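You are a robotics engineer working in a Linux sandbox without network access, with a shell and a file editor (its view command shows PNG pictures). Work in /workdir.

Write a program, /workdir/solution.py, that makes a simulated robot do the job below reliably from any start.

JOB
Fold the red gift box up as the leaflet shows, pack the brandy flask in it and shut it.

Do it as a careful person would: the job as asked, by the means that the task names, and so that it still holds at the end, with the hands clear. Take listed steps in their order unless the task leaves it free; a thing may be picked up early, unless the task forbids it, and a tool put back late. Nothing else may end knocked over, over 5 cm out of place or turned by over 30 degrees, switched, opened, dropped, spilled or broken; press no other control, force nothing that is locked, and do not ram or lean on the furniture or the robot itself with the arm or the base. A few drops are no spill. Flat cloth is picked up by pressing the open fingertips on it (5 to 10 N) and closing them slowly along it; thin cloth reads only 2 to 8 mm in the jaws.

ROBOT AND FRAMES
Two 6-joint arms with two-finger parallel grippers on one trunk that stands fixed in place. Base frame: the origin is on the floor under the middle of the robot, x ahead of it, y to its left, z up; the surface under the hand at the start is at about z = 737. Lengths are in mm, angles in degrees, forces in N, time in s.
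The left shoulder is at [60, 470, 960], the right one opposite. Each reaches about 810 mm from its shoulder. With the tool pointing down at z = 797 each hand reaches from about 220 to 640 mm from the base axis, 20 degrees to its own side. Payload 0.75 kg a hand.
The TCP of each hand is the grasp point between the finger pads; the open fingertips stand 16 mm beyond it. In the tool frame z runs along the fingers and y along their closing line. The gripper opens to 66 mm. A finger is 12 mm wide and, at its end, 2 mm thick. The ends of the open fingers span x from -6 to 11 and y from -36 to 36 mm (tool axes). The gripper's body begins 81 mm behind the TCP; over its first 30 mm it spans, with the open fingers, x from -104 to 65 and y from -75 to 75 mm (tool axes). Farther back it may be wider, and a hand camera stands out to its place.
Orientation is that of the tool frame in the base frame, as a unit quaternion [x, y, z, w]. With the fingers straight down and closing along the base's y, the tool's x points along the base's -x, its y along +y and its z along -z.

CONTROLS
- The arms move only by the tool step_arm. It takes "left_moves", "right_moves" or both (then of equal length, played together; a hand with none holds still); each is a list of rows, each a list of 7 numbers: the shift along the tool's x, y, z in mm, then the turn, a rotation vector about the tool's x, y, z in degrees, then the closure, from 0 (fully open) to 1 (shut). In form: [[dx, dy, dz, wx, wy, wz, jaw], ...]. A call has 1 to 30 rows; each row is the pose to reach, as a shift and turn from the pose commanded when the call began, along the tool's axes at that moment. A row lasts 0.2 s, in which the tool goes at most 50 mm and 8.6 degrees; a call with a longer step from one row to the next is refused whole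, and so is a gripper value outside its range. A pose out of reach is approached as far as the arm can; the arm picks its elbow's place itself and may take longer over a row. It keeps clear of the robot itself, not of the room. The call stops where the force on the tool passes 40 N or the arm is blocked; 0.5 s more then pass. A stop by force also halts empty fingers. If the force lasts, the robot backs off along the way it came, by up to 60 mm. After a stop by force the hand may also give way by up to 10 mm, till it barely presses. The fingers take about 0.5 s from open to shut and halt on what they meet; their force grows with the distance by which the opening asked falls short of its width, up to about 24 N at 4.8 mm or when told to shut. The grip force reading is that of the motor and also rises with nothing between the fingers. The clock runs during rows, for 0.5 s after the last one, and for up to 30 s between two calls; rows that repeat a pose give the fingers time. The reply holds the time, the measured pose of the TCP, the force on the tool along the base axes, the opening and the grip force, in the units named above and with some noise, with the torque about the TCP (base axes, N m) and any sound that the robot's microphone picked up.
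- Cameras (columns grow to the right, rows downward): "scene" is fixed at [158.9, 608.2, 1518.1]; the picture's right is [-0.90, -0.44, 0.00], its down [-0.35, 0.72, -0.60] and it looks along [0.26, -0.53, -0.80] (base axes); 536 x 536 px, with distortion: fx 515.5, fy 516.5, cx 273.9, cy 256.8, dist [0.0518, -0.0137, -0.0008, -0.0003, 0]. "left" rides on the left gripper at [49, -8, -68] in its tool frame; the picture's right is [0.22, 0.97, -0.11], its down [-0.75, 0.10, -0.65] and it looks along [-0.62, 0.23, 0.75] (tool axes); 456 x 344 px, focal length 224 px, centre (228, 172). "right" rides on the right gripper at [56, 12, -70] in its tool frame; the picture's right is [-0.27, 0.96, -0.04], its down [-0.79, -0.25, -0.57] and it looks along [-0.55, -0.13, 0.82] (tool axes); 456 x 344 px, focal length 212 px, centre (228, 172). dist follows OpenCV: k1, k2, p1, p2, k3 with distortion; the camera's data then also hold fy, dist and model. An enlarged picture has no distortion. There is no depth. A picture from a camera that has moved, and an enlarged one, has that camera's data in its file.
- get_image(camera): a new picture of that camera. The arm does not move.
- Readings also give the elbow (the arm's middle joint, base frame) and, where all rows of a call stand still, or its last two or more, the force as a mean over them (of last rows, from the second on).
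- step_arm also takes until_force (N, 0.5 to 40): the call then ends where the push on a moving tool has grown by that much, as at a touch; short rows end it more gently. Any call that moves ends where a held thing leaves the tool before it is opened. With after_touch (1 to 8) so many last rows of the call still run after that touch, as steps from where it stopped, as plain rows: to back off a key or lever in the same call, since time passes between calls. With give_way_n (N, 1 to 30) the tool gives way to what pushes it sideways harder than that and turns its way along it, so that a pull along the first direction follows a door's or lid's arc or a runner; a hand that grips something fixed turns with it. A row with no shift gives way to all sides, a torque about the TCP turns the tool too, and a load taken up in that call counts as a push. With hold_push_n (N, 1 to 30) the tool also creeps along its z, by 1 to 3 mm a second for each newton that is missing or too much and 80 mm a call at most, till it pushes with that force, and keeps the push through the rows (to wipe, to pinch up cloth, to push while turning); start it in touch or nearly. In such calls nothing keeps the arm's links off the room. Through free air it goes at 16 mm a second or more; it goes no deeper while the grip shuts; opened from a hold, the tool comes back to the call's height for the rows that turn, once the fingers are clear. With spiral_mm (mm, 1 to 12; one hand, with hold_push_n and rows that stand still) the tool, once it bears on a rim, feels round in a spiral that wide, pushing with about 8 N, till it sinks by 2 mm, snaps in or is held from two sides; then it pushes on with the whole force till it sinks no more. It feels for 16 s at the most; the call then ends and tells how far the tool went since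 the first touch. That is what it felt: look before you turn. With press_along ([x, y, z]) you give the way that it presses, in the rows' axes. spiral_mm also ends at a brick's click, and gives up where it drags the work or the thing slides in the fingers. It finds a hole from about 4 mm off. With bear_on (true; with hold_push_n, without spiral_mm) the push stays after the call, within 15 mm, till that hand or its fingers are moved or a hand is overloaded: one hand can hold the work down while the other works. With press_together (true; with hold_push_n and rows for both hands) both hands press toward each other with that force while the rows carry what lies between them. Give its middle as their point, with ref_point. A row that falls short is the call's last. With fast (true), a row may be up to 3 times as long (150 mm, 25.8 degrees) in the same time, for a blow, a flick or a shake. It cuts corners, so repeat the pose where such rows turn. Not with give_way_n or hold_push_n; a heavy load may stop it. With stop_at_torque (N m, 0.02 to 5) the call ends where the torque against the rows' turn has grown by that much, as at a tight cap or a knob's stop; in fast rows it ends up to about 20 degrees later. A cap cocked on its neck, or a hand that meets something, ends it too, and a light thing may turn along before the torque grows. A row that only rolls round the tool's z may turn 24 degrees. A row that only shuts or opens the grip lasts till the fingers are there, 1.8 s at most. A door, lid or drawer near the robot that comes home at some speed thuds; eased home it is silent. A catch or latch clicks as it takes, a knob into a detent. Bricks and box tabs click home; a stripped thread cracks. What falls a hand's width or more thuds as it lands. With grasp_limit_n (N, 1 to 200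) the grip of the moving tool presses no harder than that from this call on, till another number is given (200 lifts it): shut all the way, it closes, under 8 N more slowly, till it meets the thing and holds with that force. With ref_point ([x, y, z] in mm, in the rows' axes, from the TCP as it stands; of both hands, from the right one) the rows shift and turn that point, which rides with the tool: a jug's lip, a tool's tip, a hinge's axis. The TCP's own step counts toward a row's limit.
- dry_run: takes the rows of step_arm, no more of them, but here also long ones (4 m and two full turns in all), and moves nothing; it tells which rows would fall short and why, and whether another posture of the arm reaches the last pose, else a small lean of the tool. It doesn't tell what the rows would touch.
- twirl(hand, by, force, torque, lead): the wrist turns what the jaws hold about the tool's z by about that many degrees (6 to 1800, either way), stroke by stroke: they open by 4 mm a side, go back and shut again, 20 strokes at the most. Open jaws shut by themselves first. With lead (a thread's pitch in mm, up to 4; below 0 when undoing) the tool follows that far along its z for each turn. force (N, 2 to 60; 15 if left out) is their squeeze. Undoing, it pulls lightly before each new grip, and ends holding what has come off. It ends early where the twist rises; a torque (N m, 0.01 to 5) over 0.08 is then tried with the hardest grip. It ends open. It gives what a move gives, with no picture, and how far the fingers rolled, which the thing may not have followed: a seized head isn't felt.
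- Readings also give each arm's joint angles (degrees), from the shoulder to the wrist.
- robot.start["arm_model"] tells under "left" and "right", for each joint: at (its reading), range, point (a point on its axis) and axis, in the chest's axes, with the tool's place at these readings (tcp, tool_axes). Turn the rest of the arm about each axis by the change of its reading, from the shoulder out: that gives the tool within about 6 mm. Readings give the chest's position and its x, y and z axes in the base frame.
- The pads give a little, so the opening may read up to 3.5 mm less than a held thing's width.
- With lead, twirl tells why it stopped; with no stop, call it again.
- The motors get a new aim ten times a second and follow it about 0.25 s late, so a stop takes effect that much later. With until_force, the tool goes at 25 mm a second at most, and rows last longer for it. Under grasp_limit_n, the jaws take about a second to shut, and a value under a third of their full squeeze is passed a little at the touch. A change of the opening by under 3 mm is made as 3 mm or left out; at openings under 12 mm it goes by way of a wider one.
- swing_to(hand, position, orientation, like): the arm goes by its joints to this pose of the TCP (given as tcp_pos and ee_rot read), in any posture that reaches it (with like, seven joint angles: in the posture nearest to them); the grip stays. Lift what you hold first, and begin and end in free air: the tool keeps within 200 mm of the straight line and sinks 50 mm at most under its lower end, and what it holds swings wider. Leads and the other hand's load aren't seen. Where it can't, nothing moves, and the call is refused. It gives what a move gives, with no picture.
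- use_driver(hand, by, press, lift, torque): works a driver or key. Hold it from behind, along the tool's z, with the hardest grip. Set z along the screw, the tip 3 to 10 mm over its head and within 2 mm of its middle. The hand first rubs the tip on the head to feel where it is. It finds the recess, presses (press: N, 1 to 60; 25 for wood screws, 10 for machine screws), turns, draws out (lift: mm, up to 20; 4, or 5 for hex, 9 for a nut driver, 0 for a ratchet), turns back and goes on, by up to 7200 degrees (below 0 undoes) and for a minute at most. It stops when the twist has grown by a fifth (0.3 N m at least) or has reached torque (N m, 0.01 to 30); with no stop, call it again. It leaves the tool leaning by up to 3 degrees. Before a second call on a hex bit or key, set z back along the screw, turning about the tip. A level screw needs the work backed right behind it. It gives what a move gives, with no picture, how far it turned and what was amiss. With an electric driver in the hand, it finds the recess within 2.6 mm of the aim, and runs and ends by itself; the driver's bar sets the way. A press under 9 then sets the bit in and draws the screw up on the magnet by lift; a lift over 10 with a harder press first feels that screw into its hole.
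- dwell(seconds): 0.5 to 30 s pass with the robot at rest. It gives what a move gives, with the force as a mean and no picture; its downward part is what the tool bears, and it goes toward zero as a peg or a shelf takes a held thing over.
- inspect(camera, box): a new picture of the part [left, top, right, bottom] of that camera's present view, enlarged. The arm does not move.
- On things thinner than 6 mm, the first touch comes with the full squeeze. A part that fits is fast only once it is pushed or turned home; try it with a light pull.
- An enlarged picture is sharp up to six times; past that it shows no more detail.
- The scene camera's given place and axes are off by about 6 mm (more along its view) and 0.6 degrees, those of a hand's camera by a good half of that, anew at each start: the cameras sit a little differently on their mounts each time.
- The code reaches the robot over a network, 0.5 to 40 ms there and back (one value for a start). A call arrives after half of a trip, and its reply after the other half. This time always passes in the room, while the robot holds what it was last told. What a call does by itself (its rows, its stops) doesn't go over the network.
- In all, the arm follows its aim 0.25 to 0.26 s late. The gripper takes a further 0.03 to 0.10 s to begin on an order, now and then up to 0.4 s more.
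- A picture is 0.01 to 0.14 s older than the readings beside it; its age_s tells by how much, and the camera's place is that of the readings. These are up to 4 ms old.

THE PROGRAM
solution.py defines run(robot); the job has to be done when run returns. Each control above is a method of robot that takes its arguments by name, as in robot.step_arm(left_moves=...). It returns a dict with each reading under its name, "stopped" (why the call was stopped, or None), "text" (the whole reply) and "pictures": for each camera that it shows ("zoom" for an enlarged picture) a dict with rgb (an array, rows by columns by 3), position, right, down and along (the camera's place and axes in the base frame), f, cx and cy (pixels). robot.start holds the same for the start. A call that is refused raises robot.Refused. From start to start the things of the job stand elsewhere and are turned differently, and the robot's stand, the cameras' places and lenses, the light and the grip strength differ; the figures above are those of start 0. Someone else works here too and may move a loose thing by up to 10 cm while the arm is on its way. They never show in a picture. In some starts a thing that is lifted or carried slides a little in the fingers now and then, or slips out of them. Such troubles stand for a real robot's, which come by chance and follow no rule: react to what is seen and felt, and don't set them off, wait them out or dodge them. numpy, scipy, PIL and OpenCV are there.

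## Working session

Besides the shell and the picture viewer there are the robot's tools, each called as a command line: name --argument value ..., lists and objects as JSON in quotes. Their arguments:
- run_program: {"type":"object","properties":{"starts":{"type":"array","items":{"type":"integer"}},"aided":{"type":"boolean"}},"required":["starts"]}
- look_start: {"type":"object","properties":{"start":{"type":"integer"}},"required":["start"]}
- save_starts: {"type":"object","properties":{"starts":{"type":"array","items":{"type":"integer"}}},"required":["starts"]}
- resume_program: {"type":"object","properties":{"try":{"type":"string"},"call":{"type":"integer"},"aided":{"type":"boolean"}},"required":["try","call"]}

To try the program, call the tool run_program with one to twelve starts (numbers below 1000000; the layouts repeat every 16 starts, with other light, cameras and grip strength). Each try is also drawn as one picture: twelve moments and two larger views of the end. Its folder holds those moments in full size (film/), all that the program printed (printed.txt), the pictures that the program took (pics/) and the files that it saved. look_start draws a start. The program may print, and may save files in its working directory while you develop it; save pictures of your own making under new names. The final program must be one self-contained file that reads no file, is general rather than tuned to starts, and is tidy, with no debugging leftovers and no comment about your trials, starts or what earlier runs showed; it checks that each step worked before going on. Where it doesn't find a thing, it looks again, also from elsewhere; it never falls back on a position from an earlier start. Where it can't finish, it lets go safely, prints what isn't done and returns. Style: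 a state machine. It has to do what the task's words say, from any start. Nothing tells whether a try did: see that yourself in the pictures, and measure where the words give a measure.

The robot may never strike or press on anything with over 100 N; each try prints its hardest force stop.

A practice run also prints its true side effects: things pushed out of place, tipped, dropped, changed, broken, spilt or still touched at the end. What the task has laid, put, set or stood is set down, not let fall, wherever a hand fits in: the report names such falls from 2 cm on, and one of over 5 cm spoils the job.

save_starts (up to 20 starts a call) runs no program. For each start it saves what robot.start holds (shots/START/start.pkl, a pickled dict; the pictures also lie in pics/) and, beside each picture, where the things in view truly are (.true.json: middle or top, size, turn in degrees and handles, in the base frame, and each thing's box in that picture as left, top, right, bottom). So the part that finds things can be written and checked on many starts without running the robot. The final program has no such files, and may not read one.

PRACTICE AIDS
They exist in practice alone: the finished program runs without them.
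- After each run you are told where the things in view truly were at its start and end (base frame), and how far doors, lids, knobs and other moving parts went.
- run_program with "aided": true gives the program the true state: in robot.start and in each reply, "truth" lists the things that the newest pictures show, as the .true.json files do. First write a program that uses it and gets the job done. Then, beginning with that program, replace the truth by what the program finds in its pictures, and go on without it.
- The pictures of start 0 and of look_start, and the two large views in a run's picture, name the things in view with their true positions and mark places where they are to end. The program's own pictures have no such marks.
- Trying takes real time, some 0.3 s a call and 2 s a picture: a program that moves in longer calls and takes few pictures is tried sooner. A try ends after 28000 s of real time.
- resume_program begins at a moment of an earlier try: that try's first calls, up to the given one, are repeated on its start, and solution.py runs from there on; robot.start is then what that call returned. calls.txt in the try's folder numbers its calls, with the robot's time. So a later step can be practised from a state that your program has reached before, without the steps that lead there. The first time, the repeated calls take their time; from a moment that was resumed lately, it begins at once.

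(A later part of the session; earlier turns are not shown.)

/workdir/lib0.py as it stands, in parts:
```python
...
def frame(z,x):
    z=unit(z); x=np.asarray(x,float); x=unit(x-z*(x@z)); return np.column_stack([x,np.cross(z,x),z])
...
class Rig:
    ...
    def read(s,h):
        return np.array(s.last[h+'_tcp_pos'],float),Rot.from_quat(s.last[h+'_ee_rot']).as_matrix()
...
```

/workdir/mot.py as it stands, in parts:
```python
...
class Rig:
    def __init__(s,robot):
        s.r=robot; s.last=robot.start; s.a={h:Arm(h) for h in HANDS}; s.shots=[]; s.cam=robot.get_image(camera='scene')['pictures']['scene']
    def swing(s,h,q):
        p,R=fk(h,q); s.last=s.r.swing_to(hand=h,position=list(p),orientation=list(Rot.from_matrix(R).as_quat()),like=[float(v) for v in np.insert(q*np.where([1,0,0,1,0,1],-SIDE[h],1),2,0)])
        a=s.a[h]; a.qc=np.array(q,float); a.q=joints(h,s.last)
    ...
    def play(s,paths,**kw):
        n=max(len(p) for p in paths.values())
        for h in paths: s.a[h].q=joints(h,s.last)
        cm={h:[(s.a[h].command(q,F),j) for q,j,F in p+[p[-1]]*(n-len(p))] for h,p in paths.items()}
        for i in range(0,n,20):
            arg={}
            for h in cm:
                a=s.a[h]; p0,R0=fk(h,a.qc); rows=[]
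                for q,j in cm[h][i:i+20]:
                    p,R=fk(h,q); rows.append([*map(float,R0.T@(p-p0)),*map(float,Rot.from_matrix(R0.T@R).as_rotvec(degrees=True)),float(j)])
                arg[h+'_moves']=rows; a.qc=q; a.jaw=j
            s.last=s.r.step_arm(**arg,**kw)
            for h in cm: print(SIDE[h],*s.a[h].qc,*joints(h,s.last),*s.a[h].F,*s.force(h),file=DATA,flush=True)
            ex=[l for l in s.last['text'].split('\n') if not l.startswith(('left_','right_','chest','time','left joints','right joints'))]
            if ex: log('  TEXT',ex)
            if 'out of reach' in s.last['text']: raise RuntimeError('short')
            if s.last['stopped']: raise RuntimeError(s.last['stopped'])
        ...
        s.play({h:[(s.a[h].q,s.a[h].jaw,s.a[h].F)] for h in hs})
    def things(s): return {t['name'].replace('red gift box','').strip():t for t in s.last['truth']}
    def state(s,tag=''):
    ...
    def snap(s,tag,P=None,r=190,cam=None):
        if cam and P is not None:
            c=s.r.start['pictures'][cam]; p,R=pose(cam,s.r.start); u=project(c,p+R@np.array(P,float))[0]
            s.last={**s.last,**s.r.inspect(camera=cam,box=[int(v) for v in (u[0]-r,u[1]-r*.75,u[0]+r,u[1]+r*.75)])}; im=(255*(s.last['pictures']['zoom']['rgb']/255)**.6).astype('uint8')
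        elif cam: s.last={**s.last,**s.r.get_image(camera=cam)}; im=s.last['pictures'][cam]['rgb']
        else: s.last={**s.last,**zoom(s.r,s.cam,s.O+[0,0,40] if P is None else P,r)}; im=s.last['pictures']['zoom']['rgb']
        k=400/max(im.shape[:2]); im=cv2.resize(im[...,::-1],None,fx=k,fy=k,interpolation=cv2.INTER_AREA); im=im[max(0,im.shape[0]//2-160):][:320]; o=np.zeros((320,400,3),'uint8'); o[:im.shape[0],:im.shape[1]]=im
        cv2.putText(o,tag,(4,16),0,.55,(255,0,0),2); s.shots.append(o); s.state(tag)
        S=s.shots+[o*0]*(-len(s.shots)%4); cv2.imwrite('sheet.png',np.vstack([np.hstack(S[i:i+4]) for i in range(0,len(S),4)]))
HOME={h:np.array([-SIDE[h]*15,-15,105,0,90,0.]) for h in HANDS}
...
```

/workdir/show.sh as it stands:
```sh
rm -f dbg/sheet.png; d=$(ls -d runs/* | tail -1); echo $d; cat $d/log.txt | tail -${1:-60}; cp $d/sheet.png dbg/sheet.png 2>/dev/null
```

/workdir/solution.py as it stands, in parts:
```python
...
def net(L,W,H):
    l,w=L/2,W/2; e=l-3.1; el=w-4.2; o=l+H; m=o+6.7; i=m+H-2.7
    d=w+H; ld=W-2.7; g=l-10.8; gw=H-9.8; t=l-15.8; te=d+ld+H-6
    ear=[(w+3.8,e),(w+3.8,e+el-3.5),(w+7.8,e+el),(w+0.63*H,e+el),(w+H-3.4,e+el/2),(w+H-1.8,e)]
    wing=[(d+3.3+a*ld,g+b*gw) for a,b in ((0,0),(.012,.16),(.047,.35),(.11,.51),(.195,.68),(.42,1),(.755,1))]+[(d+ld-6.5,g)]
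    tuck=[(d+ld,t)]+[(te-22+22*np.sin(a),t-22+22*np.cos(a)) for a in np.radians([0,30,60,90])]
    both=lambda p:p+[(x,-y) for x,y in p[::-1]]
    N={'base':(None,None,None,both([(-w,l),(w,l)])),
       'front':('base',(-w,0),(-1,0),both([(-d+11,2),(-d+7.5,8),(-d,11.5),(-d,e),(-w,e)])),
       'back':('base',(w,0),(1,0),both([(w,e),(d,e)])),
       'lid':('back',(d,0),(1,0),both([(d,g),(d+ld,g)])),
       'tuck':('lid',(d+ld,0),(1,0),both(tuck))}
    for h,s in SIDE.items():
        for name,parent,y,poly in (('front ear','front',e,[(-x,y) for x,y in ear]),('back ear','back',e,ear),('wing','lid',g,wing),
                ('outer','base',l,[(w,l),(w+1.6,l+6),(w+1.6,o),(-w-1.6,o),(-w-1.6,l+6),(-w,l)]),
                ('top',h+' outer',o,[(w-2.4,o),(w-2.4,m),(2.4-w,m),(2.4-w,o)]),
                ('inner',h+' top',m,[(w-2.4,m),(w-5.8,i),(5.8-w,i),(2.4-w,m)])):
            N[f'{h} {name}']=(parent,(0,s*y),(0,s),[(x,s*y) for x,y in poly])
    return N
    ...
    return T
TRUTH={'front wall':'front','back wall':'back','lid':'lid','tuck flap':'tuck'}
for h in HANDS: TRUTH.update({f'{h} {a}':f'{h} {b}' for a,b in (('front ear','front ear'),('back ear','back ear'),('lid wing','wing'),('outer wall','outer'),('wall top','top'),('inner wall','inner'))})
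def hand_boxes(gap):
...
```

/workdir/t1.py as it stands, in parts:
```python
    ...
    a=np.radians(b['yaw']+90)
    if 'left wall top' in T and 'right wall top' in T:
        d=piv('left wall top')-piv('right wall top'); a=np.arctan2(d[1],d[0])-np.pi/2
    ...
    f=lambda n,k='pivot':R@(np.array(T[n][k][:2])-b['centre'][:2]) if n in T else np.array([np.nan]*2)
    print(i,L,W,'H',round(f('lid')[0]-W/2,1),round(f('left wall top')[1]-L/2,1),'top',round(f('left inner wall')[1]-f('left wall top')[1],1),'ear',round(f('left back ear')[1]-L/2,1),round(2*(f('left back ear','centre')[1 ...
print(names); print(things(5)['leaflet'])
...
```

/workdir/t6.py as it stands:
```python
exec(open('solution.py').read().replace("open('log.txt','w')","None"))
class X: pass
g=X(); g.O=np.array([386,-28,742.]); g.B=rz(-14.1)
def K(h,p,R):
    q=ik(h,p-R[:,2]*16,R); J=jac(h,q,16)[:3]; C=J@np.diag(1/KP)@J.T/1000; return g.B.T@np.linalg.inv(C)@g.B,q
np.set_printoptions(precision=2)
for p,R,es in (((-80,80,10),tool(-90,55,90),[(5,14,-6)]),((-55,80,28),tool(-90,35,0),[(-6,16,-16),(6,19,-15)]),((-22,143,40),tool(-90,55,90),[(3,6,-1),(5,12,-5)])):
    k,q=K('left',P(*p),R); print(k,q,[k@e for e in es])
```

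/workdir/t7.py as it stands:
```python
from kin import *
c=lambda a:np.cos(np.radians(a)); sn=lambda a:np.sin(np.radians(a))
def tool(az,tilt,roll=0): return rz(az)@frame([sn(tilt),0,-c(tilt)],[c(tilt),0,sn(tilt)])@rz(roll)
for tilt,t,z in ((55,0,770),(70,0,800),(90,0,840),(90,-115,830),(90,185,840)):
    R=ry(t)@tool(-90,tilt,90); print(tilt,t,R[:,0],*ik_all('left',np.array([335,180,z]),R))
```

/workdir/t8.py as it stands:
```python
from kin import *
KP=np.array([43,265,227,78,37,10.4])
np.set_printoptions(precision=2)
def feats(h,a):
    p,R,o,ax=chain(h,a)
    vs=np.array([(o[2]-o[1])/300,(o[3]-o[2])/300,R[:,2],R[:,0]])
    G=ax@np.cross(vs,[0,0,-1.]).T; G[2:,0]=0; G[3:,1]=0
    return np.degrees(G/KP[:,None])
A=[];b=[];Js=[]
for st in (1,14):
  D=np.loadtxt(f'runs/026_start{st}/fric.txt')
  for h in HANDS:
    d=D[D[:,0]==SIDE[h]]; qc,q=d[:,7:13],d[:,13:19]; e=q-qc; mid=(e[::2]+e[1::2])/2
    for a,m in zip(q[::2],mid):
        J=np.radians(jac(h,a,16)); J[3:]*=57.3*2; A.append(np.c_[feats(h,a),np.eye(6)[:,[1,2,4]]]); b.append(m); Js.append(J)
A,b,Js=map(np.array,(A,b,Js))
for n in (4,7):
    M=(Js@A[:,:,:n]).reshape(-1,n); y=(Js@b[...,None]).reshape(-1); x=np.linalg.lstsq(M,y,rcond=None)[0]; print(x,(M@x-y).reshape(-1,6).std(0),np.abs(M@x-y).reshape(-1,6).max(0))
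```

```bash
cd /workdir && mkdir -p old src && mv t1.py t2.py t5.py t6.py t7.py t8.py lib0.py exp25.py mot.py pre.py exp.py fake.py mk.sh old/
cat > src/a_kin.py <<'E'
"""Fold the gift box, pack the flask and shut the lid.

Lengths are in mm, angles in degrees, forces in N.  The box frame has X toward the lid,
Y to the left and its origin on the table under the middle of the box's floor.
"""
from collections import namedtuple

import cv2
import numpy as np
from scipy.ndimage import map_coordinates
from scipy.optimize import least_squares
from scipy.spatial.transform import Rotation

HANDS = ('left', 'right')
SIDE = {'left': 1, 'right': -1}
OTHER = {'left': 'right', 'right': 'left'}
UP = np.array([0., 0., 1.])


class Trouble(Exception):
    """A step did not go as planned."""


# ---------------------------------------------------------------- geometry

def cos(angle):
    return np.cos(np.radians(angle))


def sin(angle):
    return np.sin(np.radians(angle))


def atan2(y, x):
    return np.degrees(np.arctan2(y, x))


def acos(x):
    return np.degrees(np.arccos(np.clip(x, -1, 1)))


def wrap(angle, period=360):
    return (np.asarray(angle) + period / 2) % period - period / 2


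def norm(v):
    return np.linalg.norm(v, axis=-1)


def rx(angle):
    c, s = cos(angle), sin(angle)
    return np.array([[1, 0, 0], [0, c, -s], [0, s, c]])


def ry(angle):
    c, s = cos(angle), sin(angle)
    return np.array([[c, 0, s], [0, 1, 0], [-s, 0, c]])


def rz(angle):
    c, s = cos(angle), sin(angle)
    return np.array([[c, -s, 0], [s, c, 0], [0, 0, 1]])


def turn_between(first, second):
    """The rotation vector, in the first frame's axes, that turns it into the second."""
    return Rotation.from_matrix(first.T @ second).as_rotvec(degrees=True)


def turn(vector):
    return Rotation.from_rotvec(vector, degrees=True).as_matrix()


def tool(heading, tilt, roll):
    """Tool axes that point toward a heading, tilted from straight down; roll 0 has the camera on top."""
    return rz(heading) @ ry(-tilt) @ rx(180) @ rz(roll)


# ---------------------------------------------------------------- the arms

UPPER_ARM = np.array([59.55, 0., 300.])
FOREARM = 300.
WRIST_TO_TCP = 199.8
TCP_TO_TIP = np.array([2., 0., 16.])
JOINT_MIN = np.array([-175., -104, 2, -175, 3, -176])
JOINT_MAX = np.array([175., 70, 178, 175, 126, 176])
SERVO_STIFFNESS = np.array([43, 265, 227, 78, 37, 10.4])      # N m / rad
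SERVO_FRICTION = np.array([.31, .57, .35, .10, .14, .26])     # degrees of lag
LINK_MOMENTS = np.array([5.02, 2.49, .15])                    # N m with the link level
OPEN = 66.


def shoulder(hand):
    return np.array([60., 470. * SIDE[hand], 960.])


def chain(hand, q):
    """The TCP's place and axes, and a point on and the direction of each joint's axis."""
    waist = rz(q[0])
    upper = waist @ ry(q[1])
    fore = upper @ ry(q[2] - 90)
    rolled = fore @ rx(q[3])
    bent = rolled @ ry(q[4])
    root = shoulder(hand)
    elbow = root + upper @ UPPER_ARM
    wrist = elbow + fore[:, 0] * FOREARM
    points = np.array([root, root, elbow, wrist, wrist, wrist])
    axes = np.array([UP, waist[:, 1], waist[:, 1], fore[:, 0], rolled[:, 1], bent[:, 0]])
    return wrist + bent[:, 0] * WRIST_TO_TCP, bent @ rx(q[5]) @ ry(90), points, axes


def forward(hand, q):
    return chain(hand, q)[:2]


def jacobian(hand, q):
    """How the fingertips move with each joint, in mm per radian."""
    tcp, axes, points, joint_axes = chain(hand, q)
    return np.cross(joint_axes, tcp + axes @ TCP_TO_TIP - points).T


def inverse(hand, tcp, axes):
    """The joint angles for a pose of the TCP, or None if it is too far away."""
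    wrist = tcp - axes[:, 2] * WRIST_TO_TCP - shoulder(hand)
    span, upper = norm(wrist), norm(UPPER_ARM)
    if span > upper + FOREARM - 1:
        return None
    heading = atan2(wrist[1], wrist[0])
    slope = atan2(wrist[2], norm(wrist[:2]))
    upper_slope = slope + acos((upper ** 2 + span ** 2 - FOREARM ** 2) / (2 * upper * span))
    fore_slope = slope - acos((FOREARM ** 2 + span ** 2 - upper ** 2) / (2 * FOREARM * span))
    lift = atan2(UPPER_ARM[2], UPPER_ARM[0]) - upper_slope
    m = (rz(heading) @ ry(-fore_slope)).T @ axes @ ry(-90)
    return np.array([heading, lift, 90 - fore_slope - lift,
                     atan2(m[1, 0], -m[2, 0]), acos(m[0, 0]), atan2(m[0, 1], m[0, 2])])


def sag(hand, q):
    """How far each joint gives under the arm's own weight."""
    _, axes, points, joint_axes = chain(hand, q)
    links = np.array([(points[2] - points[1]) / 300, (points[3] - points[2]) / 300, axes[:, 2]])
    levers = joint_axes @ np.cross(links, -UP).T
    levers[2:, 0] = levers[3:, 1] = 0
    return np.degrees(levers @ LINK_MOMENTS / SERVO_STIFFNESS)


def joint_signs(hand):
    return np.where([1, 0, 0, 1, 0, 1], -SIDE[hand], 1)


def read_joints(hand, reading):
    """The joint angles in a reading, refined by the finer reading of the TCP's place."""
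    q = np.delete(np.array(reading[hand + '_joint angles'], float), 2) * joint_signs(hand)
    miss = np.array(reading[hand + '_tcp_pos']) - forward(hand, q)[0]
    q[:3] += np.degrees(np.linalg.lstsq(jacobian(hand, q)[:, :3], miss, rcond=.05)[0])
    return q


def hand_blocks(gap):
    """Middles and half sizes of blocks that enclose the gripper, from the point between the fingertips."""
    blocks = [(-30, 30, -75, 75, 95, 120), (-106, -50, -23, 23, 112, 155), (43, 65, -20, 20, 80, 100),
              (-50, 60, -15, 15, 100, 150), (-40, 40, -40, 40, 120, 235)]
    for near, far, half in ((0, 10, 7), (10, 22, 10), (22, 40, 14), (40, 58, 19), (58, 95, 28)):
        back = gap / 2 + min(28, 1.5 + .14 * (near + 2 * far))
        blocks += [(-half, half, gap / 2, back, near, far), (-half, half, -back, -gap / 2, near, far)]
    blocks = np.array(blocks, float)
    low, high = blocks[:, ::2], blocks[:, 1::2]
    return (low + high) / 2 * [1, 1, -1], (high - low) / 2


BLOCK_GRID = np.array([(x, y, z) for x in (-1, 0, 1) for y in (-1, -.5, 0, .5, 1) for z in (-1, 0, 1)])


def hand_points(tip, axes, gap):
    middles, halves = hand_blocks(gap)
    return (middles[:, None] + halves[:, None] * BLOCK_GRID).reshape(-1, 3) @ axes.T + tip


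def hand_distance(tip, axes, gap, points):
    """How far the nearest of the points is from the gripper."""
    middles, halves = hand_blocks(gap)
    out = np.abs(((points - tip) @ axes)[:, None] - middles) - halves
    return (norm(np.maximum(out, 0)) + np.minimum(out.max(2), 0)).min()


def beam_distance(points):
    """How far the nearest of the points is from the cross beam of the robot's own frame."""
    return np.hypot(np.maximum(points[:, 0] - 178, 0), np.maximum(np.abs(points[:, 2] - 814.5) - 24.5, 0)).min()


E
cat > src/b_model.py <<'E'
# ---------------------------------------------------------------- the box

CARD = 3.
Panel = namedtuple('Panel', 'parent hinge outward outline')


def cut_net(length, width, height):
    """The panels of the flat blank, parents first, with outlines in the box frame."""
    l, w = length / 2, width / 2
    wall_end, ear, wall_top = l - 3.1, w - 4.2, w + height
    outer, top, inner = l + height, l + height + 6.7, l + 2 * height + 4
    lid, lid_end, wing, tuck_end = width - 2.7, l - 10.8, height - 9.8, l - 15.8
    tuck = wall_top + lid + height - 6
    ear_outline = [(w + 3.8, wall_end), (w + 3.8, wall_end + ear - 3.5), (w + 7.8, wall_end + ear),
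                   (w + .63 * height, wall_end + ear), (wall_top - 3.4, wall_end + ear / 2),
                   (wall_top - 1.8, wall_end)]
    wing_shape = ((0, 0), (.012, .16), (.047, .35), (.11, .51), (.195, .68), (.42, 1), (.755, 1))
    wing_outline = [(wall_top + 3.3 + a * lid, lid_end + b * wing) for a, b in wing_shape]
    wing_outline.append((wall_top + lid - 6.5, lid_end))
    tuck_outline = [(wall_top + lid, tuck_end)]
    tuck_outline += [(tuck - 22 + 22 * sin(a), tuck_end - 22 + 22 * cos(a)) for a in (0, 30, 60, 90)]
    front_outline = [(11 - wall_top, 2), (7.5 - wall_top, 8), (-wall_top, 11.5), (-wall_top, wall_end),
                     (-w, wall_end)]

    def whole(half):
        return half + [(x, -y) for x, y in half[::-1]]

    net = {'base': Panel(None, None, None, whole([(-w, l), (w, l)])),
           'front': Panel('base', (-w, 0), (-1, 0), whole(front_outline)),
           'back': Panel('base', (w, 0), (1, 0), whole([(w, wall_end), (wall_top, wall_end)])),
           'lid': Panel('back', (wall_top, 0), (1, 0), whole([(wall_top, lid_end), (wall_top + lid, lid_end)])),
           'tuck': Panel('lid', (wall_top + lid, 0), (1, 0), whole(tuck_outline))}
    for hand, s in SIDE.items():
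        for name, parent, hinge, outline in (
                ('front ear', 'front', wall_end, [(-x, y) for x, y in ear_outline]),
                ('back ear', 'back', wall_end, ear_outline),
                ('wing', 'lid', lid_end, wing_outline),
                ('outer', 'base', l, [(w, l), (w + 1.6, l + 6), (w + 1.6, outer), (-w - 1.6, outer),
                                      (-w - 1.6, l + 6), (-w, l)]),
                ('top', hand + ' outer', outer, [(w - 2.4, outer), (w - 2.4, top), (2.4 - w, top), (2.4 - w, outer)]),
                ('inner', hand + ' top', top, [(w - 2.4, top), (w - 5.8, inner), (5.8 - w, inner), (2.4 - w, top)])):
            net[f'{hand} {name}'] = Panel(parent, (0, s * hinge), (0, s), [(x, s * y) for x, y in outline])
    return net


def fold_net(net, angles):
    """For each panel, the turn and shift that take its flat outline to its folded place."""
    places = {}
    for name, panel in net.items():
        if panel.parent is None:
            places[name] = np.eye(3), UP * CARD / 2
            continue
        axes, shift = places[panel.parent]
        angle = angles.get(name, 0)
        fold = ry(-angle * panel.outward[0]) if panel.outward[0] else rx(angle * panel.outward[1])
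        hinge = np.array([*panel.hinge, 0.])
        places[name] = axes @ fold, shift + axes @ (hinge - fold @ hinge)
    return places


Way = namedtuple('Way', 'tip axes gap push', defaults=(np.zeros(3),))


class Box:
    """What is believed about the box: its place, its size and the angle of each crease."""

    def __init__(self, origin, yaw, size, angles=None):
        self.origin = np.array(origin, float)
        self.yaw = float(yaw)
        self.size = np.array(size, float)
        self.angles = dict(angles or {})

    def moved(self, x, y, yaw):
        return Box([x, y, self.origin[2]], yaw, self.size, self.angles)

    @property
    def halves(self):
        """Half the length, half the width and the height."""
        return self.size * [.5, .5, 1]

    def side_axes(self, hand):
        """The box's axes, mirrored so that Y points to that hand's side."""
        return rz(self.yaw) * [1, SIDE[hand], 1]

    def way(self, hand, point, axes, gap, push=(0, 0, 0)):
        """A waypoint from the terms of the left hand, mirrored for the right one."""
        side = self.side_axes(hand)
        return Way(self.origin + side @ point, side @ axes * [1, SIDE[hand], 1], gap, side @ push)

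    def local(self, hand, point):
        return (point - self.origin) @ self.side_axes(hand)


E
cat > src/c_motion.py <<'E'
# ---------------------------------------------------------------- moving

class Arm:
    """One arm: the errors of its joint readings and the state of its soft servos."""

    def __init__(self, hand):
        self.hand = hand
        self.offsets = np.zeros(6)
        self.shift = np.zeros(3)
        self.target = None
        self.commanded = None
        self.heading = np.zeros(6)
        self.trim = np.zeros(6)
        self.push = np.zeros(3)
        self.gap = OPEN

    def pose(self, q):
        """Where the fingertips truly are at these joint readings."""
        tcp, axes = forward(self.hand, q + self.offsets)
        return tcp + axes @ TCP_TO_TIP + self.shift, axes

    def solve(self, tip, axes):
        q = inverse(self.hand, tip - axes @ TCP_TO_TIP - self.shift, axes)
        if q is None or (q - self.offsets < JOINT_MIN).any() or (q - self.offsets > JOINT_MAX).any():
            raise Trouble(f'the {self.hand} hand cannot reach {np.round(tip)}')
        return q - self.offsets

    def lead(self, previous, q, push):
        """The command that brings the joints to q and pushes, despite sag and friction."""
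        self.heading = np.clip(self.heading + (q - previous) / .12, -1, 1)
        load = np.degrees(jacobian(self.hand, q + self.offsets).T @ push / 1000 / SERVO_STIFFNESS)
        return q - sag(self.hand, q) + SERVO_FRICTION * self.heading + self.trim + load


class Rig:
    """Moves both arms along waypoints."""

    def __init__(self, robot):
        self.robot = robot
        self.reading = robot.start
        self.arms = {hand: Arm(hand) for hand in HANDS}
        self.heard = ''

    def call(self, name, **arguments):
        try:
            reply = getattr(self.robot, name)(**arguments)
        except self.robot.Refused as refusal:
            raise Trouble(f'{name} was refused: {refusal}') from refusal
        self.reading = {**self.reading, **reply}
        self.heard += reply.get('text', '')
        return reply

    def joints(self, hand):
        return read_joints(hand, self.reading)

    def gap(self, hand):
        return self.reading[hand + '_finger_gap']

    def now(self, hand):
        return Way(*self.arms[hand].pose(self.joints(hand)), self.gap(hand))

    def aim(self, hand):
        arm = self.arms[hand]
        return Way(*arm.pose(arm.target), arm.gap, arm.push)

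    def wait(self, seconds):
        self.call('dwell', seconds=seconds)

    def swing(self, hand, q):
        """Go by the joints; afterwards the commanded pose is known exactly."""
        tcp, axes = forward(hand, q)
        self.call('swing_to', hand=hand, position=tcp.tolist(),
                  orientation=Rotation.from_matrix(axes).as_quat().tolist(),
                  like=np.insert(q * joint_signs(hand), 2, 0).tolist())
        arm = self.arms[hand]
        arm.commanded, arm.target, arm.push = q, self.joints(hand), np.zeros(3)

    def play(self, paths):
        """Run equally long lists of (joints, gap, push), one for each moving hand."""
        commands = {hand: [] for hand in paths}
        previous = {hand: self.joints(hand) for hand in paths}
        last = {hand: self.arms[hand].commanded for hand in paths}
        for steps in zip(*paths.values()):
            goals, parts = {}, 1
            for hand, (q, gap, push) in zip(paths, steps):
                goals[hand] = self.arms[hand].lead(previous[hand], q, push), gap
                previous[hand] = q
                a, b = forward(hand, last[hand]), forward(hand, goals[hand][0])
                parts = max(parts, 1 + int(max(norm(a[0] - b[0]) / 45, norm(turn_between(a[1], b[1])) / 7.8)))
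            for hand, (goal, gap) in goals.items():
                commands[hand] += [(q, gap) for q in np.linspace(last[hand], goal, parts + 1)[1:]]
                last[hand] = goal
        for first in range(0, max(map(len, commands.values())), 30):
            self.send({hand: rows[first:first + 30] for hand, rows in commands.items()})
        for hand, path in paths.items():
            self.arms[hand].target, _, self.arms[hand].push = path[-1]

    def send(self, commands):
        moves = {}
        for hand, steps in commands.items():
            start, start_axes = forward(hand, self.arms[hand].commanded)
            moves[hand + '_moves'] = []
            for q, gap in steps:
                tcp, axes = forward(hand, q)
                row = np.r_[(tcp - start) @ start_axes, turn_between(start_axes, axes), np.clip(1 - gap / OPEN, 0, 1)]
                moves[hand + '_moves'].append(row.tolist())
        reply = self.call('step_arm', **moves)
        for hand, steps in commands.items():
            self.arms[hand].commanded, self.arms[hand].gap = steps[-1]
        if reply['stopped'] or 'out of reach' in reply['text']:
            for hand in commands:
                arm = self.arms[hand]
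                arm.commanded = arm.target = self.joints(hand)
                arm.push = np.zeros(3)
            raise Trouble(f'a move ended early: {reply["stopped"] or "out of reach"}')

    def move(self, step, **ways):
        """Go straight from waypoint to waypoint, at most `step` mm a row; the hands keep in time."""
        paths = {hand: [] for hand in ways}
        here = {hand: self.aim(hand) for hand in ways}
        for goals in zip(*ways.values()):
            goals = dict(zip(ways, goals))
            turns = {hand: turn_between(here[hand].axes, goals[hand].axes) for hand in ways}
            rows = 1 + int(max(max(norm(goal.tip - here[hand].tip) / step, norm(turns[hand]) / 6,
                                   norm(goal.push - here[hand].push) / 2) for hand, goal in goals.items()) - 1e-6)
            for hand, goal in goals.items():
                start = here[hand]
                for t in np.arange(1, rows + 1) / rows:
                    q = self.arms[hand].solve(start.tip + (goal.tip - start.tip) * t, start.axes @ turn(turns[hand] * t))
                    paths[hand].append((q, start.gap + (goal.gap - start.gap) * t,
                                        start.push + (goal.push - start.push) * t))
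            here = goals
        self.play(paths)

    def go(self, hand, ways, step=10):
        self.move(step, **{hand: ways})

    def travel(self, **goals):
        """Go through free air, evenly in the joints."""
        ends = {hand: self.arms[hand].solve(goal.tip, goal.axes) for hand, goal in goals.items()}
        rows = 2 + int(max(np.max(np.abs(q - self.arms[hand].target) / [4, 4, 4, 7, 7, 7]) for hand, q in ends.items()))
        for hand in goals:
            self.arms[hand].trim = np.zeros(6)
        self.play({hand: [(q, goals[hand].gap, np.zeros(3)) for q in np.linspace(self.arms[hand].target, end, rows)[1:]]
                   for hand, end in ends.items()})

    def settle(self, hand):
        """In free air, take out what is left between the target and the reading."""
        arm = self.arms[hand]
        for attempt in range(3):
            if norm(self.now(hand).tip - self.aim(hand).tip) < 1.2:
                break
            if attempt:
                arm.trim = np.clip(arm.trim + .7 * (arm.target - self.joints(hand)), -1.5, 1.5)
            self.play({hand: [(arm.target, arm.gap, arm.push)]})


E
cat > src/d_vision.py <<'E'
E
cat > src/e_job.py <<'E'
# ---------------------------------------------------------------- the job

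GRIP_X = 25.          # where along the side flaps the hands take the blank
SET_TIME = 6.         # how long a crease is held so that it keeps its fold


def lower_finger(axes, gap):
    """From the lower fingertip to the point between the fingertips."""
    return axes[:, 1] * np.sign(axes[2, 1]) * gap / 2


def from_side(tilt):
    """The tool pointing in from its own side, with one finger over the other."""
    return tool(-90, tilt, 90)


class Job:
    def __init__(self, robot):
        self.rig = Rig(robot)
        self.box = None

    # ------------------------------------------------------------ small moves

    def go(self, hand, ways, step=10):
        self.rig.go(hand, [self.box.way(hand, *way) for way in ways], step)

    def go_both(self, ways, step=10):
        self.rig.move(step, **{hand: [self.box.way(hand, *way) for way in ways] for hand in HANDS})

    def ready(self, hand, axes, gap, point=(0, 230, 130)):
        self.rig.travel(**{hand: self.box.way(hand, point, axes, gap)})

    def withdraw(self, hand, *shifts, gap=None):
        """Stop pushing, then back away by each shift in turn."""
        aim = self.rig.aim(hand)
        tips = self.rig.now(hand).tip + np.cumsum([(0, 0, 0), *shifts], 0) @ self.box.side_axes(hand).T
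        self.rig.go(hand, [Way(tip, aim.axes, aim.gap if gap is None else gap) for tip in tips], 15)

    def lower_tip(self, hand):
        now = self.rig.now(hand)
        return self.box.local(hand, now.tip - lower_finger(now.axes, now.gap))

    def press_down(self, hand, x, y):
        axes = tool(-90, 45, 0)
        self.ready(hand, axes, 60, (x, y + 80, 110))
        self.go(hand, [((x, y, 18), axes, 60)], 15)
        self.go(hand, [((x, y, 7), axes, 60), ((x, y, 7), axes, 60, (0, 0, -20))], 4)

    def spatula(self, reach, height, tilt=55, inward=0., upward=0.):
        """The open hand with its lower fingertip `reach` beyond the crease of the flat inner wall."""
        l, _, h = self.box.halves
        axes = from_side(tilt)
        return [GRIP_X, l + h + 4 + reach, height] + lower_finger(axes, OPEN), axes, OPEN, (0, -inward, upward)

    def flap_grip(self, angle, gap=0., lift=0.):
        """The hand on the inner wall of a side flap that is bent up by the angle."""
        l, _, h = self.box.halves
        axes = from_side(90 - angle)
        point = [GRIP_X, l + h + 4 + 16 * cos(angle), CARD / 2 + 16 * sin(angle) + lift]
        return point + lower_finger(axes, max(gap - CARD, 0)), axes, gap

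    def rolled_grip(self, roll, height):
        l, _, h = self.box.halves
        return (GRIP_X, l + h + 20, height), ry(roll) @ from_side(90), 0

    def scoop(self, hand):
        """Bend a side flap's end up by its edge until the lower finger slides under it."""
        edge = self.box.size[2]

        def arc(angle, along, across=0., radius=edge):
            return self.spatula(radius * cos(angle), 1 + radius * sin(angle), 55,
                                along * cos(angle) + across * sin(angle), across * cos(angle) - along * sin(angle))

        point, axes, gap, _ = self.spatula(edge + 10, 100)
        self.ready(hand, axes, gap, point)
        self.go(hand, [self.spatula(edge + 8, 12)], 12)
        self.rig.settle(hand)
        for bend in (32, 32, 40, 40, None):
            self.go(hand, [self.spatula(edge + 6, 1), self.spatula(edge + 6, 1, upward=-2),
                           self.spatula(edge, 1, inward=4, upward=-1), self.spatula(edge - 3, 1, inward=4)], 3)
            if self.lower_tip(hand)[1] < self.box.halves[0] + 2 * edge - 4:
                return
            if bend:
                self.go(hand, [arc(a, 8, min(2.5, a / 6)) for a in np.linspace(0, bend, 9)] + [arc(bend, 8, 2)] * 4, 4)
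                self.go(hand, [arc(bend, 0), arc(bend, 0, 0, edge + 10), self.spatula(edge + 8, 8)], 6)
        raise Trouble(f'the {hand} hand did not get under the side flap')

    def pinch_flap(self, hand):
        self.go(hand, [self.spatula(30, 3), self.spatula(18, 6, 52), self.flap_grip(42, OPEN)], 4)
        self.go(hand, [self.flap_grip(42, gap) for gap in (50, 35, 20, 8, 0, 0, 0)])

    def flap_release(self):
        edge = self.box.size[2]
        return ([self.flap_grip(42, gap) for gap in (12, 25, 40, 55, OPEN)]
                + [self.spatula(25, 5, 48), self.spatula(edge + 15, 5, 48), self.spatula(edge + 25, 80, 48)])

    def slide_blank(self, hand, x, y, yaw):
        start = np.r_[self.box.origin[:2], self.box.yaw]
        places = [self.box.moved(*place) for place in np.linspace(start, [x, y, yaw], 8)]
        self.rig.go(hand, [place.way(hand, *self.flap_grip(42, lift=6)) for place in places], 12)
        self.box = places[-1]
        self.go(hand, [self.flap_grip(42)] + self.flap_release())

    def wall_grip(self, angle, gap=0., lift=0., press=0.):
        """The hand astride the front wall, which stands at the angle."""
        _, w, h = self.box.halves
        lean = ry(angle - 90)
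        return [-w, 45, CARD / 2 + lift] + lean @ [0, 0, h - 30], lean @ tool(-90, 30, 180), gap, (0, 0, -press)

    def take_front_wall(self, hand):
        angle = np.clip(self.box.angles['front'], 72, 90)
        point, axes, _, _ = self.wall_grip(angle)
        point = point + [-.5 * self.box.size[2] * sin(angle - self.box.angles['front']), 0, -4]
        self.ready(hand, axes, OPEN, point + [0, 130, 130])
        self.go(hand, [(point + [0, 30, 70], axes, OPEN), (point + [-8, 0, 35], axes, OPEN), (point, axes, OPEN)], 15)
        self.go(hand, [(point, axes, gap) for gap in (55, 45, 35, 25)] + [self.wall_grip(angle, gap) for gap in (15, 0, 0, 0)])

    def wipe_ear(self, hand, end):
        """Fold the front (end -1) or back (end 1) ear far in, so that it springs back to a right angle."""
        l, w, _ = self.box.halves
        axes = tool(-97 if end < 0 else -73, 50, 90)

        def at(angle, push=0., out=0., up=0.):
            point = [end * (w - 32 * sin(angle) + 7 * cos(angle)), l - 3.1 + 32 * cos(angle) + 3 * sin(angle) + out, 16 + up]
            return point, axes, 0, (-end * push * cos(angle), -push * sin(angle), 0)

        self.ready(hand, axes, 0)
        self.go(hand, [at(-22, 0, 50, 40), at(-22)], 15)
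        self.go(hand, [at(a, 1.2) for a in range(-10, 161, 10)], 6)
        self.rig.wait(SET_TIME)
        self.note('held')
        self.go(hand, [at(a) for a in range(150, 59, -15)] + [at(60, 0, 70, 70)], 8)


E
cat > dev.py <<'E'
# ---- development hooks
import pickle, base64, traceback
np.set_printoptions(precision=1,suppress=True,linewidth=200)
LOG=open('log.txt','w')
def log(*a): print(*a,file=LOG,flush=True)
TRUTH={'front wall':'front','back wall':'back','lid':'lid','tuck flap':'tuck'}
for _h in HANDS: TRUTH.update({f'{_h} {a}':f'{_h} {b}' for a,b in (('front ear','front ear'),('back ear','back ear'),('lid wing','wing'),('outer wall','outer'),('wall top','top'),('inner wall','inner'))})
def _project(c,P):
    d=np.atleast_2d(P)-c['position']; z=d@c['along']
    return np.column_stack([c['cx']+c['f']*(d@c['right'])/z,c['cy']+c['f']*(d@c['down'])/z])
class Counting:
    def __init__(s,r,n=0): s.r=r; s.n=n; s.start=r.start; s.Refused=r.Refused
    def __getattr__(s,k):
        def f(**a):
            s.n+=1; rep=getattr(s.r,k)(**a)
            ex=[l[:170] for l in rep['text'].split('\n') if l and not l.startswith(('left_','right_','chest','time','left joints','right joints'))]
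            if ex and k not in('get_image','inspect'): log('  TEXT',s.n,ex)
            return rep
        return f
class Dev(Job):
    shots=[]
    def truth(s):
        T={t['name'].replace('red gift box','').strip():t for t in s.rig.reading.get('truth',[])}
        return T,{TRUTH[n]:t['now'] for n,t in T.items() if n in TRUTH}
    def sync(s):
        T,A=s.truth(); s.box.angles.update(A)
        if '' in T: s.box=s.box.moved(*T['']['centre'][:2],T['']['yaw']+90)
    def note(s,tag):
        T,A=s.truth(); b=T.get('',{}); ab=lambda n:''.join(w[0] for w in n.split()) if ' ' in n else n
        log(tag,'|',' '.join(f"{ab(n)}={a:.0f}" for n,a in sorted(A.items()) if abs(a)>1.5),'| box',*[int(v) for v in b.get('centre',[])],b and int(b['yaw']+90),b.get('tilt'),
            '|',*[h[0]+" "+",".join(f"{v:.0f}" for v in (s.rig.now(h).tip-s.rig.aim(h).tip)@s.box.side_axes(h))+f" g{s.rig.gap(h):.0f}" for h in HANDS])
    def snap(s,tag,P=(0,0,50),r=170,cam=None):
        if cam: im=s.rig.call('get_image',camera=cam)['pictures'][cam]['rgb']
        else:
            P=s.box.origin+rz(s.box.yaw)@P; u=_project(s.cam,P)[0]; k=r*s.cam['f']/norm(P-s.cam['position'])
            im=s.rig.call('inspect',camera='scene',box=[int(max(0,u[0]-k)),int(max(0,u[1]-k*.8)),int(min(536,u[0]+k)),int(min(536,u[1]+k*.8))])['pictures']['zoom']['rgb']
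        k=400/im.shape[1]; im=cv2.resize(im[...,::-1],None,fx=k,fy=k,interpolation=cv2.INTER_AREA)[:320]; o=np.zeros((320,400,3),'uint8'); o[:im.shape[0],:im.shape[1]]=(255*(im/255)**.8)
        cv2.putText(o,tag,(4,16),0,.55,(255,0,0),2); s.shots.append(o); s.note(tag)
        S=s.shots+[o*0]*(-len(s.shots)%4); cv2.imwrite('sheet.png',np.vstack([np.hstack(S[i:i+4]) for i in range(0,len(S),4)]))
    def mark(s,name):
        d={k:v for k,v in s.__dict__.items() if k not in('rig','box')}
        pickle.dump((s.rig.robot.n,d,s.box.__dict__,{h:a.__dict__ for h,a in s.rig.arms.items()}),open(f'mark_{name}.pkl','wb')); log('MARK',name,s.rig.robot.n)
    def begin(s):
        s.cam={k:v for k,v in s.rig.robot.start['pictures']['scene'].items() if k!='rgb'}; a=s.rig.arms
        a['left'].offsets[:]=[1.05,-.37,.15,-2.95,1.16,-3.55]; a['left'].shift[:]=[3.5,1,-1.9]
        a['right'].offsets[:]=[-2.22,-.08,-.05,6.37,.85,-4.6]; a['right'].shift[:]=[.7,-4.5,.4]
        s.box=Box([386,-28,742],-14.1,(188,98,45.2))
        for h in HANDS: s.rig.swing(h,np.array([-SIDE[h]*15,-15,105,0,90,0.]))
def run(robot):
    j=Dev(Counting(robot)); steps=STEPS
    if RESUME:
        j.rig.robot.n,d,b,arms=pickle.loads(base64.b64decode(RESUME[1])); j.__dict__.update(d); j.box=Box(**b)
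        for h in HANDS: j.rig.arms[h].__dict__.update(arms[h])
        steps=steps[[f.__name__ for f in steps].index(RESUME[0])+1:]
    else: j.begin()
    try:
        for f in steps: f(j); j.mark(f.__name__)
    except Exception: log(traceback.format_exc()[-500:])
E
cat > mk.py <<'E'
"""python mk.py            -> final build
python mk.py dev [RUNDIR mark] -> with dev.py + exp.py, optionally resuming after a mark"""
import sys,glob,base64,pickle
s=''.join(open(f).read() for f in sorted(glob.glob('src/*.py')))
if len(sys.argv)>1:
    r=None
    if len(sys.argv)>2:
        d=glob.glob(f'runs/{sys.argv[2]}*')[0]; b=open(f'{d}/mark_{sys.argv[3]}.pkl','rb').read(); r=(sys.argv[3],base64.b64encode(b).decode()); print('resume',d,'call',pickle.loads(b)[0])
    s+=open('dev.py').read()+open('exp.py').read()+f'RESUME={r!r}\n'
open('solution.py','w').write(s.rstrip()+'\n')
E
cat > fake.py <<'E'
"""offline dry run of a dev solution.py: checks reach, beam, table and hand-hand clearance"""
import runpy,pickle,os
G=runpy.run_path('solution.py',run_name='x')['run'].__globals__; globals().update({k:v for k,v in G.items() if k[:2]!='__'})
class Fake:
    class Refused(Exception): pass
    def __init__(s): s.start=pickle.load(open('/workdir/shots/1/start.pkl','rb'))
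    def any(s,**k): return {'text':'time','stopped':None,'truth':[],'pictures':{**s.start['pictures'],'zoom':s.start['pictures']['scene']}}
    inspect=dwell=get_image=step_arm=swing_to=any
Rig.joints=lambda g,h:g.arms[h].target if g.arms[h].target is not None else np.array([-SIDE[h]*15,-15,105,0,90,0.])
Rig.gap=lambda g,h:max(2,g.arms[h].gap)
Job.lower_tip=lambda j,h:np.zeros(3)
play=Rig.play
def checked(g,paths):
    worst={}; up=lambda k,v:worst.__setitem__(k,min(worst.get(k,1e9),v))
    for i in range(max(map(len,paths.values()))):
        A={}
        for h in HANDS:
            q,gap=paths[h][i][:2] if h in paths else (g.arms[h].target,g.arms[h].gap); A[h]=(*g.arms[h].pose(q),gap); P=hand_points(*A[h])
            up(h[0]+'table',P[:225,2].min()-742); up(h[0]+'beam',beam_distance(P)); up(h[0]+'q4',q[4]-4); up(h[0]+'reach',515-norm(chain(h,q)[2][3]-shoulder(h)))
        up('hands',min(hand_distance(*A[a],hand_points(*A[b])) for a,b in (HANDS,HANDS[::-1])))
    bad={k:round(v) for k,v in worst.items() if v<8}
    if bad: log('!!',bad)
    play(g,paths)
Rig.play=checked; Dev.note=lambda j,t:log(t); Dev.mark=lambda j,t:log('#'+t)
os.chdir('/tmp'); run(Fake()); print(' ; '.join(open('/workdir/log.txt').read().split('\n')))
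E
cat > exp.py <<'E'
def flask(j,p,yaw,q,yaw2):
    h='right'; T=lambda p,y,dz,g:Way(np.array(p)+UP*dz,tool(wrap(y,180),0,180),g)
    j.rig.travel(right=T(p,yaw,80,66)); j.rig.go(h,[T(p,yaw,25,66)]); j.rig.settle(h); j.rig.go(h,[T(p,yaw,-8,66)]+[T(p,yaw,-8,0)]*5+[T(p,yaw,40,0),T(q,yaw2,40,0),T(q,yaw2,-7,0)]+[T(q,yaw2,-7,66)]*4+[T(q,yaw2,100,66)],15)
def park(j): flask(j,[417,-240,755],-163,[500,-330,755],17)
def carry(j):
    j.press_down('right',GRIP_X,0); j.scoop('left'); j.pinch_flap('left'); j.note('pinch'); j.withdraw('right',(0,80,100)); j.slide_blank('left',335,0,0); j.sync(); j.note('carried')
def grips(j):
    j.ready('right',from_side(55),OPEN)
    j.press_down('left',GRIP_X,0); j.scoop('right'); j.pinch_flap('right'); j.withdraw('left',(0,80,100)); j.sync()
    H=j.box.size[2]; j.ready('left',from_side(55),OPEN); j.go('left',[j.spatula(H+15,40),j.spatula(H+10,4)]); j.pinch_flap('left'); j.note('both')
def walls(j):
    R=lambda *a:j.go_both([j.rolled_grip(*x) for x in a],12)
    j.go_both([j.flap_grip(42*(1-t),lift=100*t) for t in np.linspace(.1,1,10)],12); j.note('up')
    R((0,100),(-20,100),(-45,100),(-60,88),(-70,82),(-80,76)); j.rig.wait(5); j.note('front')
    R((-75,110),(-45,110),(0,100),(30,118),(60,118),(90,118),(120,118),(150,100),(176,92)); j.rig.wait(8); j.snap('back')
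    R((150,100),(120,118),(60,118),(0,100))
    j.go_both([j.flap_grip(42*(1-t),lift=100*t) for t in np.linspace(1,0,11)],12); j.go_both(j.flap_release()); j.snap('lid',(60,0,170),40); j.snap('down'); j.box.angles['front']=46; j.sync()
def hold1(j):
    h='right'; j.take_front_wall(h); j.snap('taken',cam=h)
    j.go(h,[j.wall_grip(a,press=3) for a in (80,90,100,108)]); j.rig.wait(4); j.note('108'); j.go(h,[j.wall_grip(90,press=3),j.wall_grip(90,press=10)]); j.snap('hold'); j.sync()
def ears1(j):
    j.wipe_ear('left',-1); j.snap('fe',cam='left'); j.sync(); j.wipe_ear('left',1); j.snap('be',cam='left'); j.snap('ears'); j.sync()
STEPS=[park,carry,grips,walls,hold1,ears1]
E
python mk.py dev && python fake.py
```

```text
#park ; pinch ; carried ; #carry ; both ; #grips ; up ; front ; back ; lid ; down ; #walls ; p) ;     ~~~~~~~~~~~^^^^^^^^^^^^^^^^^^^^^^^^^^^^^^^^^^^^^^^^^^^^^^^^^^^^^^^^ ;   File "solution.py", line 419, in go ;     self.move(step, **{hand: ways}) ;     ~~~~~~~~~^^^^^^^^^^^^^^^^^^^^^^ ;   File "solution.py", line 412, in move ;     q = self.arms[hand].solve(start.tip + (goal.tip - start.tip) * t, start.axes @ turn(turns[hand] * t)) ;   File "solution.py", line 308, in solve ;     raise Trouble(f'the {self.hand} hand cannot reach {np.round(tip)}') ; x.Trouble: the right hand cannot reach [267. -60. 806.] ;  ; 
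```

```bash
cd /workdir && sed -i "s/np.clip(self.box.angles\['front'\], 72, 90)/np.clip(self.box.angles['front'], 85, 90)/" src/e_job.py && python mk.py dev && python fake.py
```

```text
#park ; pinch ; carried ; #carry ; both ; #grips ; up ; front ; back ; lid ; down ; #walls ; !! {'rbeam': 7, 'rq4': 8} ; !! {'rq4': 8} ; taken ; !! {'rq4': 3} ; 108 ; hold ; #hold1 ; held ; fe ; held ; be ; ears ; #ears1 ; 
```

run_program --starts '[1]' --aided true

```text
start 1: the program ran to its end; ended at 182 s after 63 calls; force stops 0; side effects: gift box front is still touched; picture: runs/027_start1/film.png
truly, at the start (base frame, mm): red gift box middle [386.0, -28.0, 744.0], turned -104.0 degrees; brandy flask middle [417.0, -240.0, 755.0], turned -163.0 degrees; red gift box inside top [390.0, -29.0, 745.0], turned -104.0 degrees; red gift box left front ear middle [345.0, 97.0, 744.0], turned to -0.0 degrees (shut 90.0, open 0.0); red gift box left outer wall middle [414.0, 85.0, 744.0], turned to -0.0 degrees (shut 90.0, open 0.0); red gift box left wall top middle [420.0, 110.0, 744.0], turned to 0.0 degrees (shut 90.0, open 0.0); red gift box left inner wall middle [426.0, 134.0, 744.0], turned to 0.0 degrees (shut 90.0, open 0.0); red gift box front wall middle [317.0, -11.0, 744.0], turned to 0.0 degrees (shut 90.0, open 0.0); red gift box left back ear middle [481.0, 63.0, 744.0], turned to 0.0 degrees (shut 90.0, open 0.0); red gift box back wall middle [456.0, -46.0, 744.0], turned to -0.0 degrees (shut 90.0, open 0.0); red gift box left lid wing middle [548.0, 33.0, 744.0], turned to 0.0 degrees (shut 90.0, open 0.0); red gift box right inner wall middle [346.0, -191.0, 744.0], turned to 0.0 degrees (shut 90.0, open 0.0); red gift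 box right front ear middle [291.0, -120.0, 744.0], turned to -0.0 degrees (shut 90.0, open 0.0); red gift box right back ear middle [427.0, -154.0, 744.0], turned to 0.0 degrees (shut 90.0, open 0.0); red gift box right wall top middle [352.0, -167.0, 744.0], turned to 0.0 degrees (shut 90.0, open 0.0); red gift box right outer wall middle [358.0, -142.0, 744.0], turned to -0.0 degrees (shut 90.0, open 0.0)
truly, at the end (base frame, mm): red gift box middle [350.0, -11.0, 744.0], turned -89.0 degrees; brandy flask middle [501.0, -333.0, 755.0], turned -162.0 degrees; red gift box inside top [353.0, -11.0, 746.0], turned -89.0 degrees; red gift box front wall middle [289.0, -12.0, 764.0], turned to 57.4 degrees (shut 90.0, open 0.0); red gift box right front ear middle [291.0, -124.0, 763.0], turned to 1.3 degrees (shut 90.0, open 0.0); red gift box right outer wall middle [351.0, -128.0, 745.0], turned to 0.7 degrees (shut 90.0, open 0.0); red gift box left inner wall middle [348.0, 156.0, 751.0], turned to 9.5 degrees (shut 90.0, open 0.0); red gift box right wall top middle [351.0, -154.0, 745.0], turned to 1.3 degrees (shut 90.0, open 0.0); red gift box left lid wing middle [428.0, 88.0, 832.0], turned to 0.0 degrees (shut 90.0, open 0.0); red gift box left wall top middle [348.0, 131.0, 746.0], turned to 1.2 degrees (shut 90.0, open 0.0); red gift box back wall middle [406.0, -11.0, 765.0], turned to 71.8 degrees (shut 90.0, open 0.0); red gift box right inner wall middle [351.0, -178.0, 750.0], turned to 10.4 degrees (shut 90.0, open 0.0); red gift box right back ear middle [407.0, -123.0, 764.0], turned to -1.4 degrees (shut 90.0, open 0.0); red gift box left back ear middle [405.0, 101.0, 764.0], turned to -1.4 degrees (shut 90.0, open 0.0); red gift box left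 outer wall middle [349.0, 105.0, 745.0], turned to 2.1 degrees (shut 90.0, open 0.0); red gift box left front ear middle [288.0, 100.0, 763.0], turned to 0.0 degrees (shut 90.0, open 0.0)
truly, parts that move: red gift box left front ear turns from 90 (shut) to 0 (open) degrees: -0 at the start, -0 to -0 on the way, 0 at the end; red gift box left outer wall turns from 90 (shut) to 0 (open) degrees: -0 at the start, -3.7 to 10.7 on the way, 2.1 at the end; red gift box left wall top turns from 90 (shut) to 0 (open) degrees: 0 at the start, -3.5 to 13.1 on the way, 1.2 at the end; red gift box left inner wall turns from 90 (shut) to 0 (open) degrees: 0 at the start, 0 to 24.4 on the way, 9.5 at the end; red gift box front wall turns from 90 (shut) to 0 (open) degrees: 0 at the start, 0 to 57.4 on the way, 57.4 at the end; red gift box left back ear turns from 90 (shut) to 0 (open) degrees: 0 at the start, -1.8 to 0 on the way, -1.4 at the end; red gift box back wall turns from 90 (shut) to 0 (open) degrees: -0 at the start, -0 to 135.7 on the way, 71.8 at the end; red gift box left lid wing turns from 90 (shut) to 0 (open) degrees: 0 at the start, 0 to 0 on the way, 0 at the end
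```

```bash
cd /workdir && sh show.sh
```

```text
runs/027_start1
MARK park 7
pinch | li=20 lo=9 lt=12 | box 387 -27 744 -14 0 | l 1,-3,4 g2 r 1,-1,-0 g60
carried | li=9 lo=6 | box 337 -8 744 1 0 | l 0,1,-0 g66 r 0,0,-1 g60
MARK carry 27
both | li=20 lo=10 lt=10 ri=22 ro=8 rt=11 | box 337 -11 744 1 0 | l -2,-5,4 g2 r -1,-3,2 g2
MARK grips 48
up | li=3 lt=-4 ri=3 rt=-4 | box 332 -12 843 1 0 | l -7,-7,1 g2 r -5,-8,0 g2
front | li=5 lo=-4 lt=-2 ri=7 ro=-7 rt=-2 | box 347 -12 797 1 79 | l -6,-7,2 g2 r -7,-8,3 g2
back | back=136 lbe=-2 li=3 lt=-3 rbe=-2 ri=4 rt=-3 | box 384 -11 838 2 175 | l -6,-7,2 g2 r -4,-7,2 g2
lid | li=10 lo=2 ri=10 | box 337 -12 744 1 0 | l 0,-0,0 g66 r -1,1,-0 g66
down | li=10 lo=2 ri=10 | box 337 -12 744 1 0 | l 0,-0,0 g66 r -1,1,-0 g66
MARK walls 60
  TEXT 63 ['stopped in row 6 (right hand): the held thing left the tool; the commanded pose is now the measured one']
f.play(paths)
    ~~~~~~~~~^^^^^^^
  File "solution.py", line 377, in play
    self.send({hand: rows[first:first + 30] for hand, rows in commands.items()})
    ~~~~~~~~~^^^^^^^^^^^^^^^^^^^^^^^^^^^^^^^^^^^^^^^^^^^^^^^^^^^^^^^^^^^^^^^^^^^
  File "solution.py", line 398, in send
    raise Trouble(f'a move ended early: {reply["stopped"] or "out of reach"}')
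<run_path>.Trouble: a move ended early: stopped in row 6 (right hand): the held thing left the tool; the commanded pose is now the measured one
```

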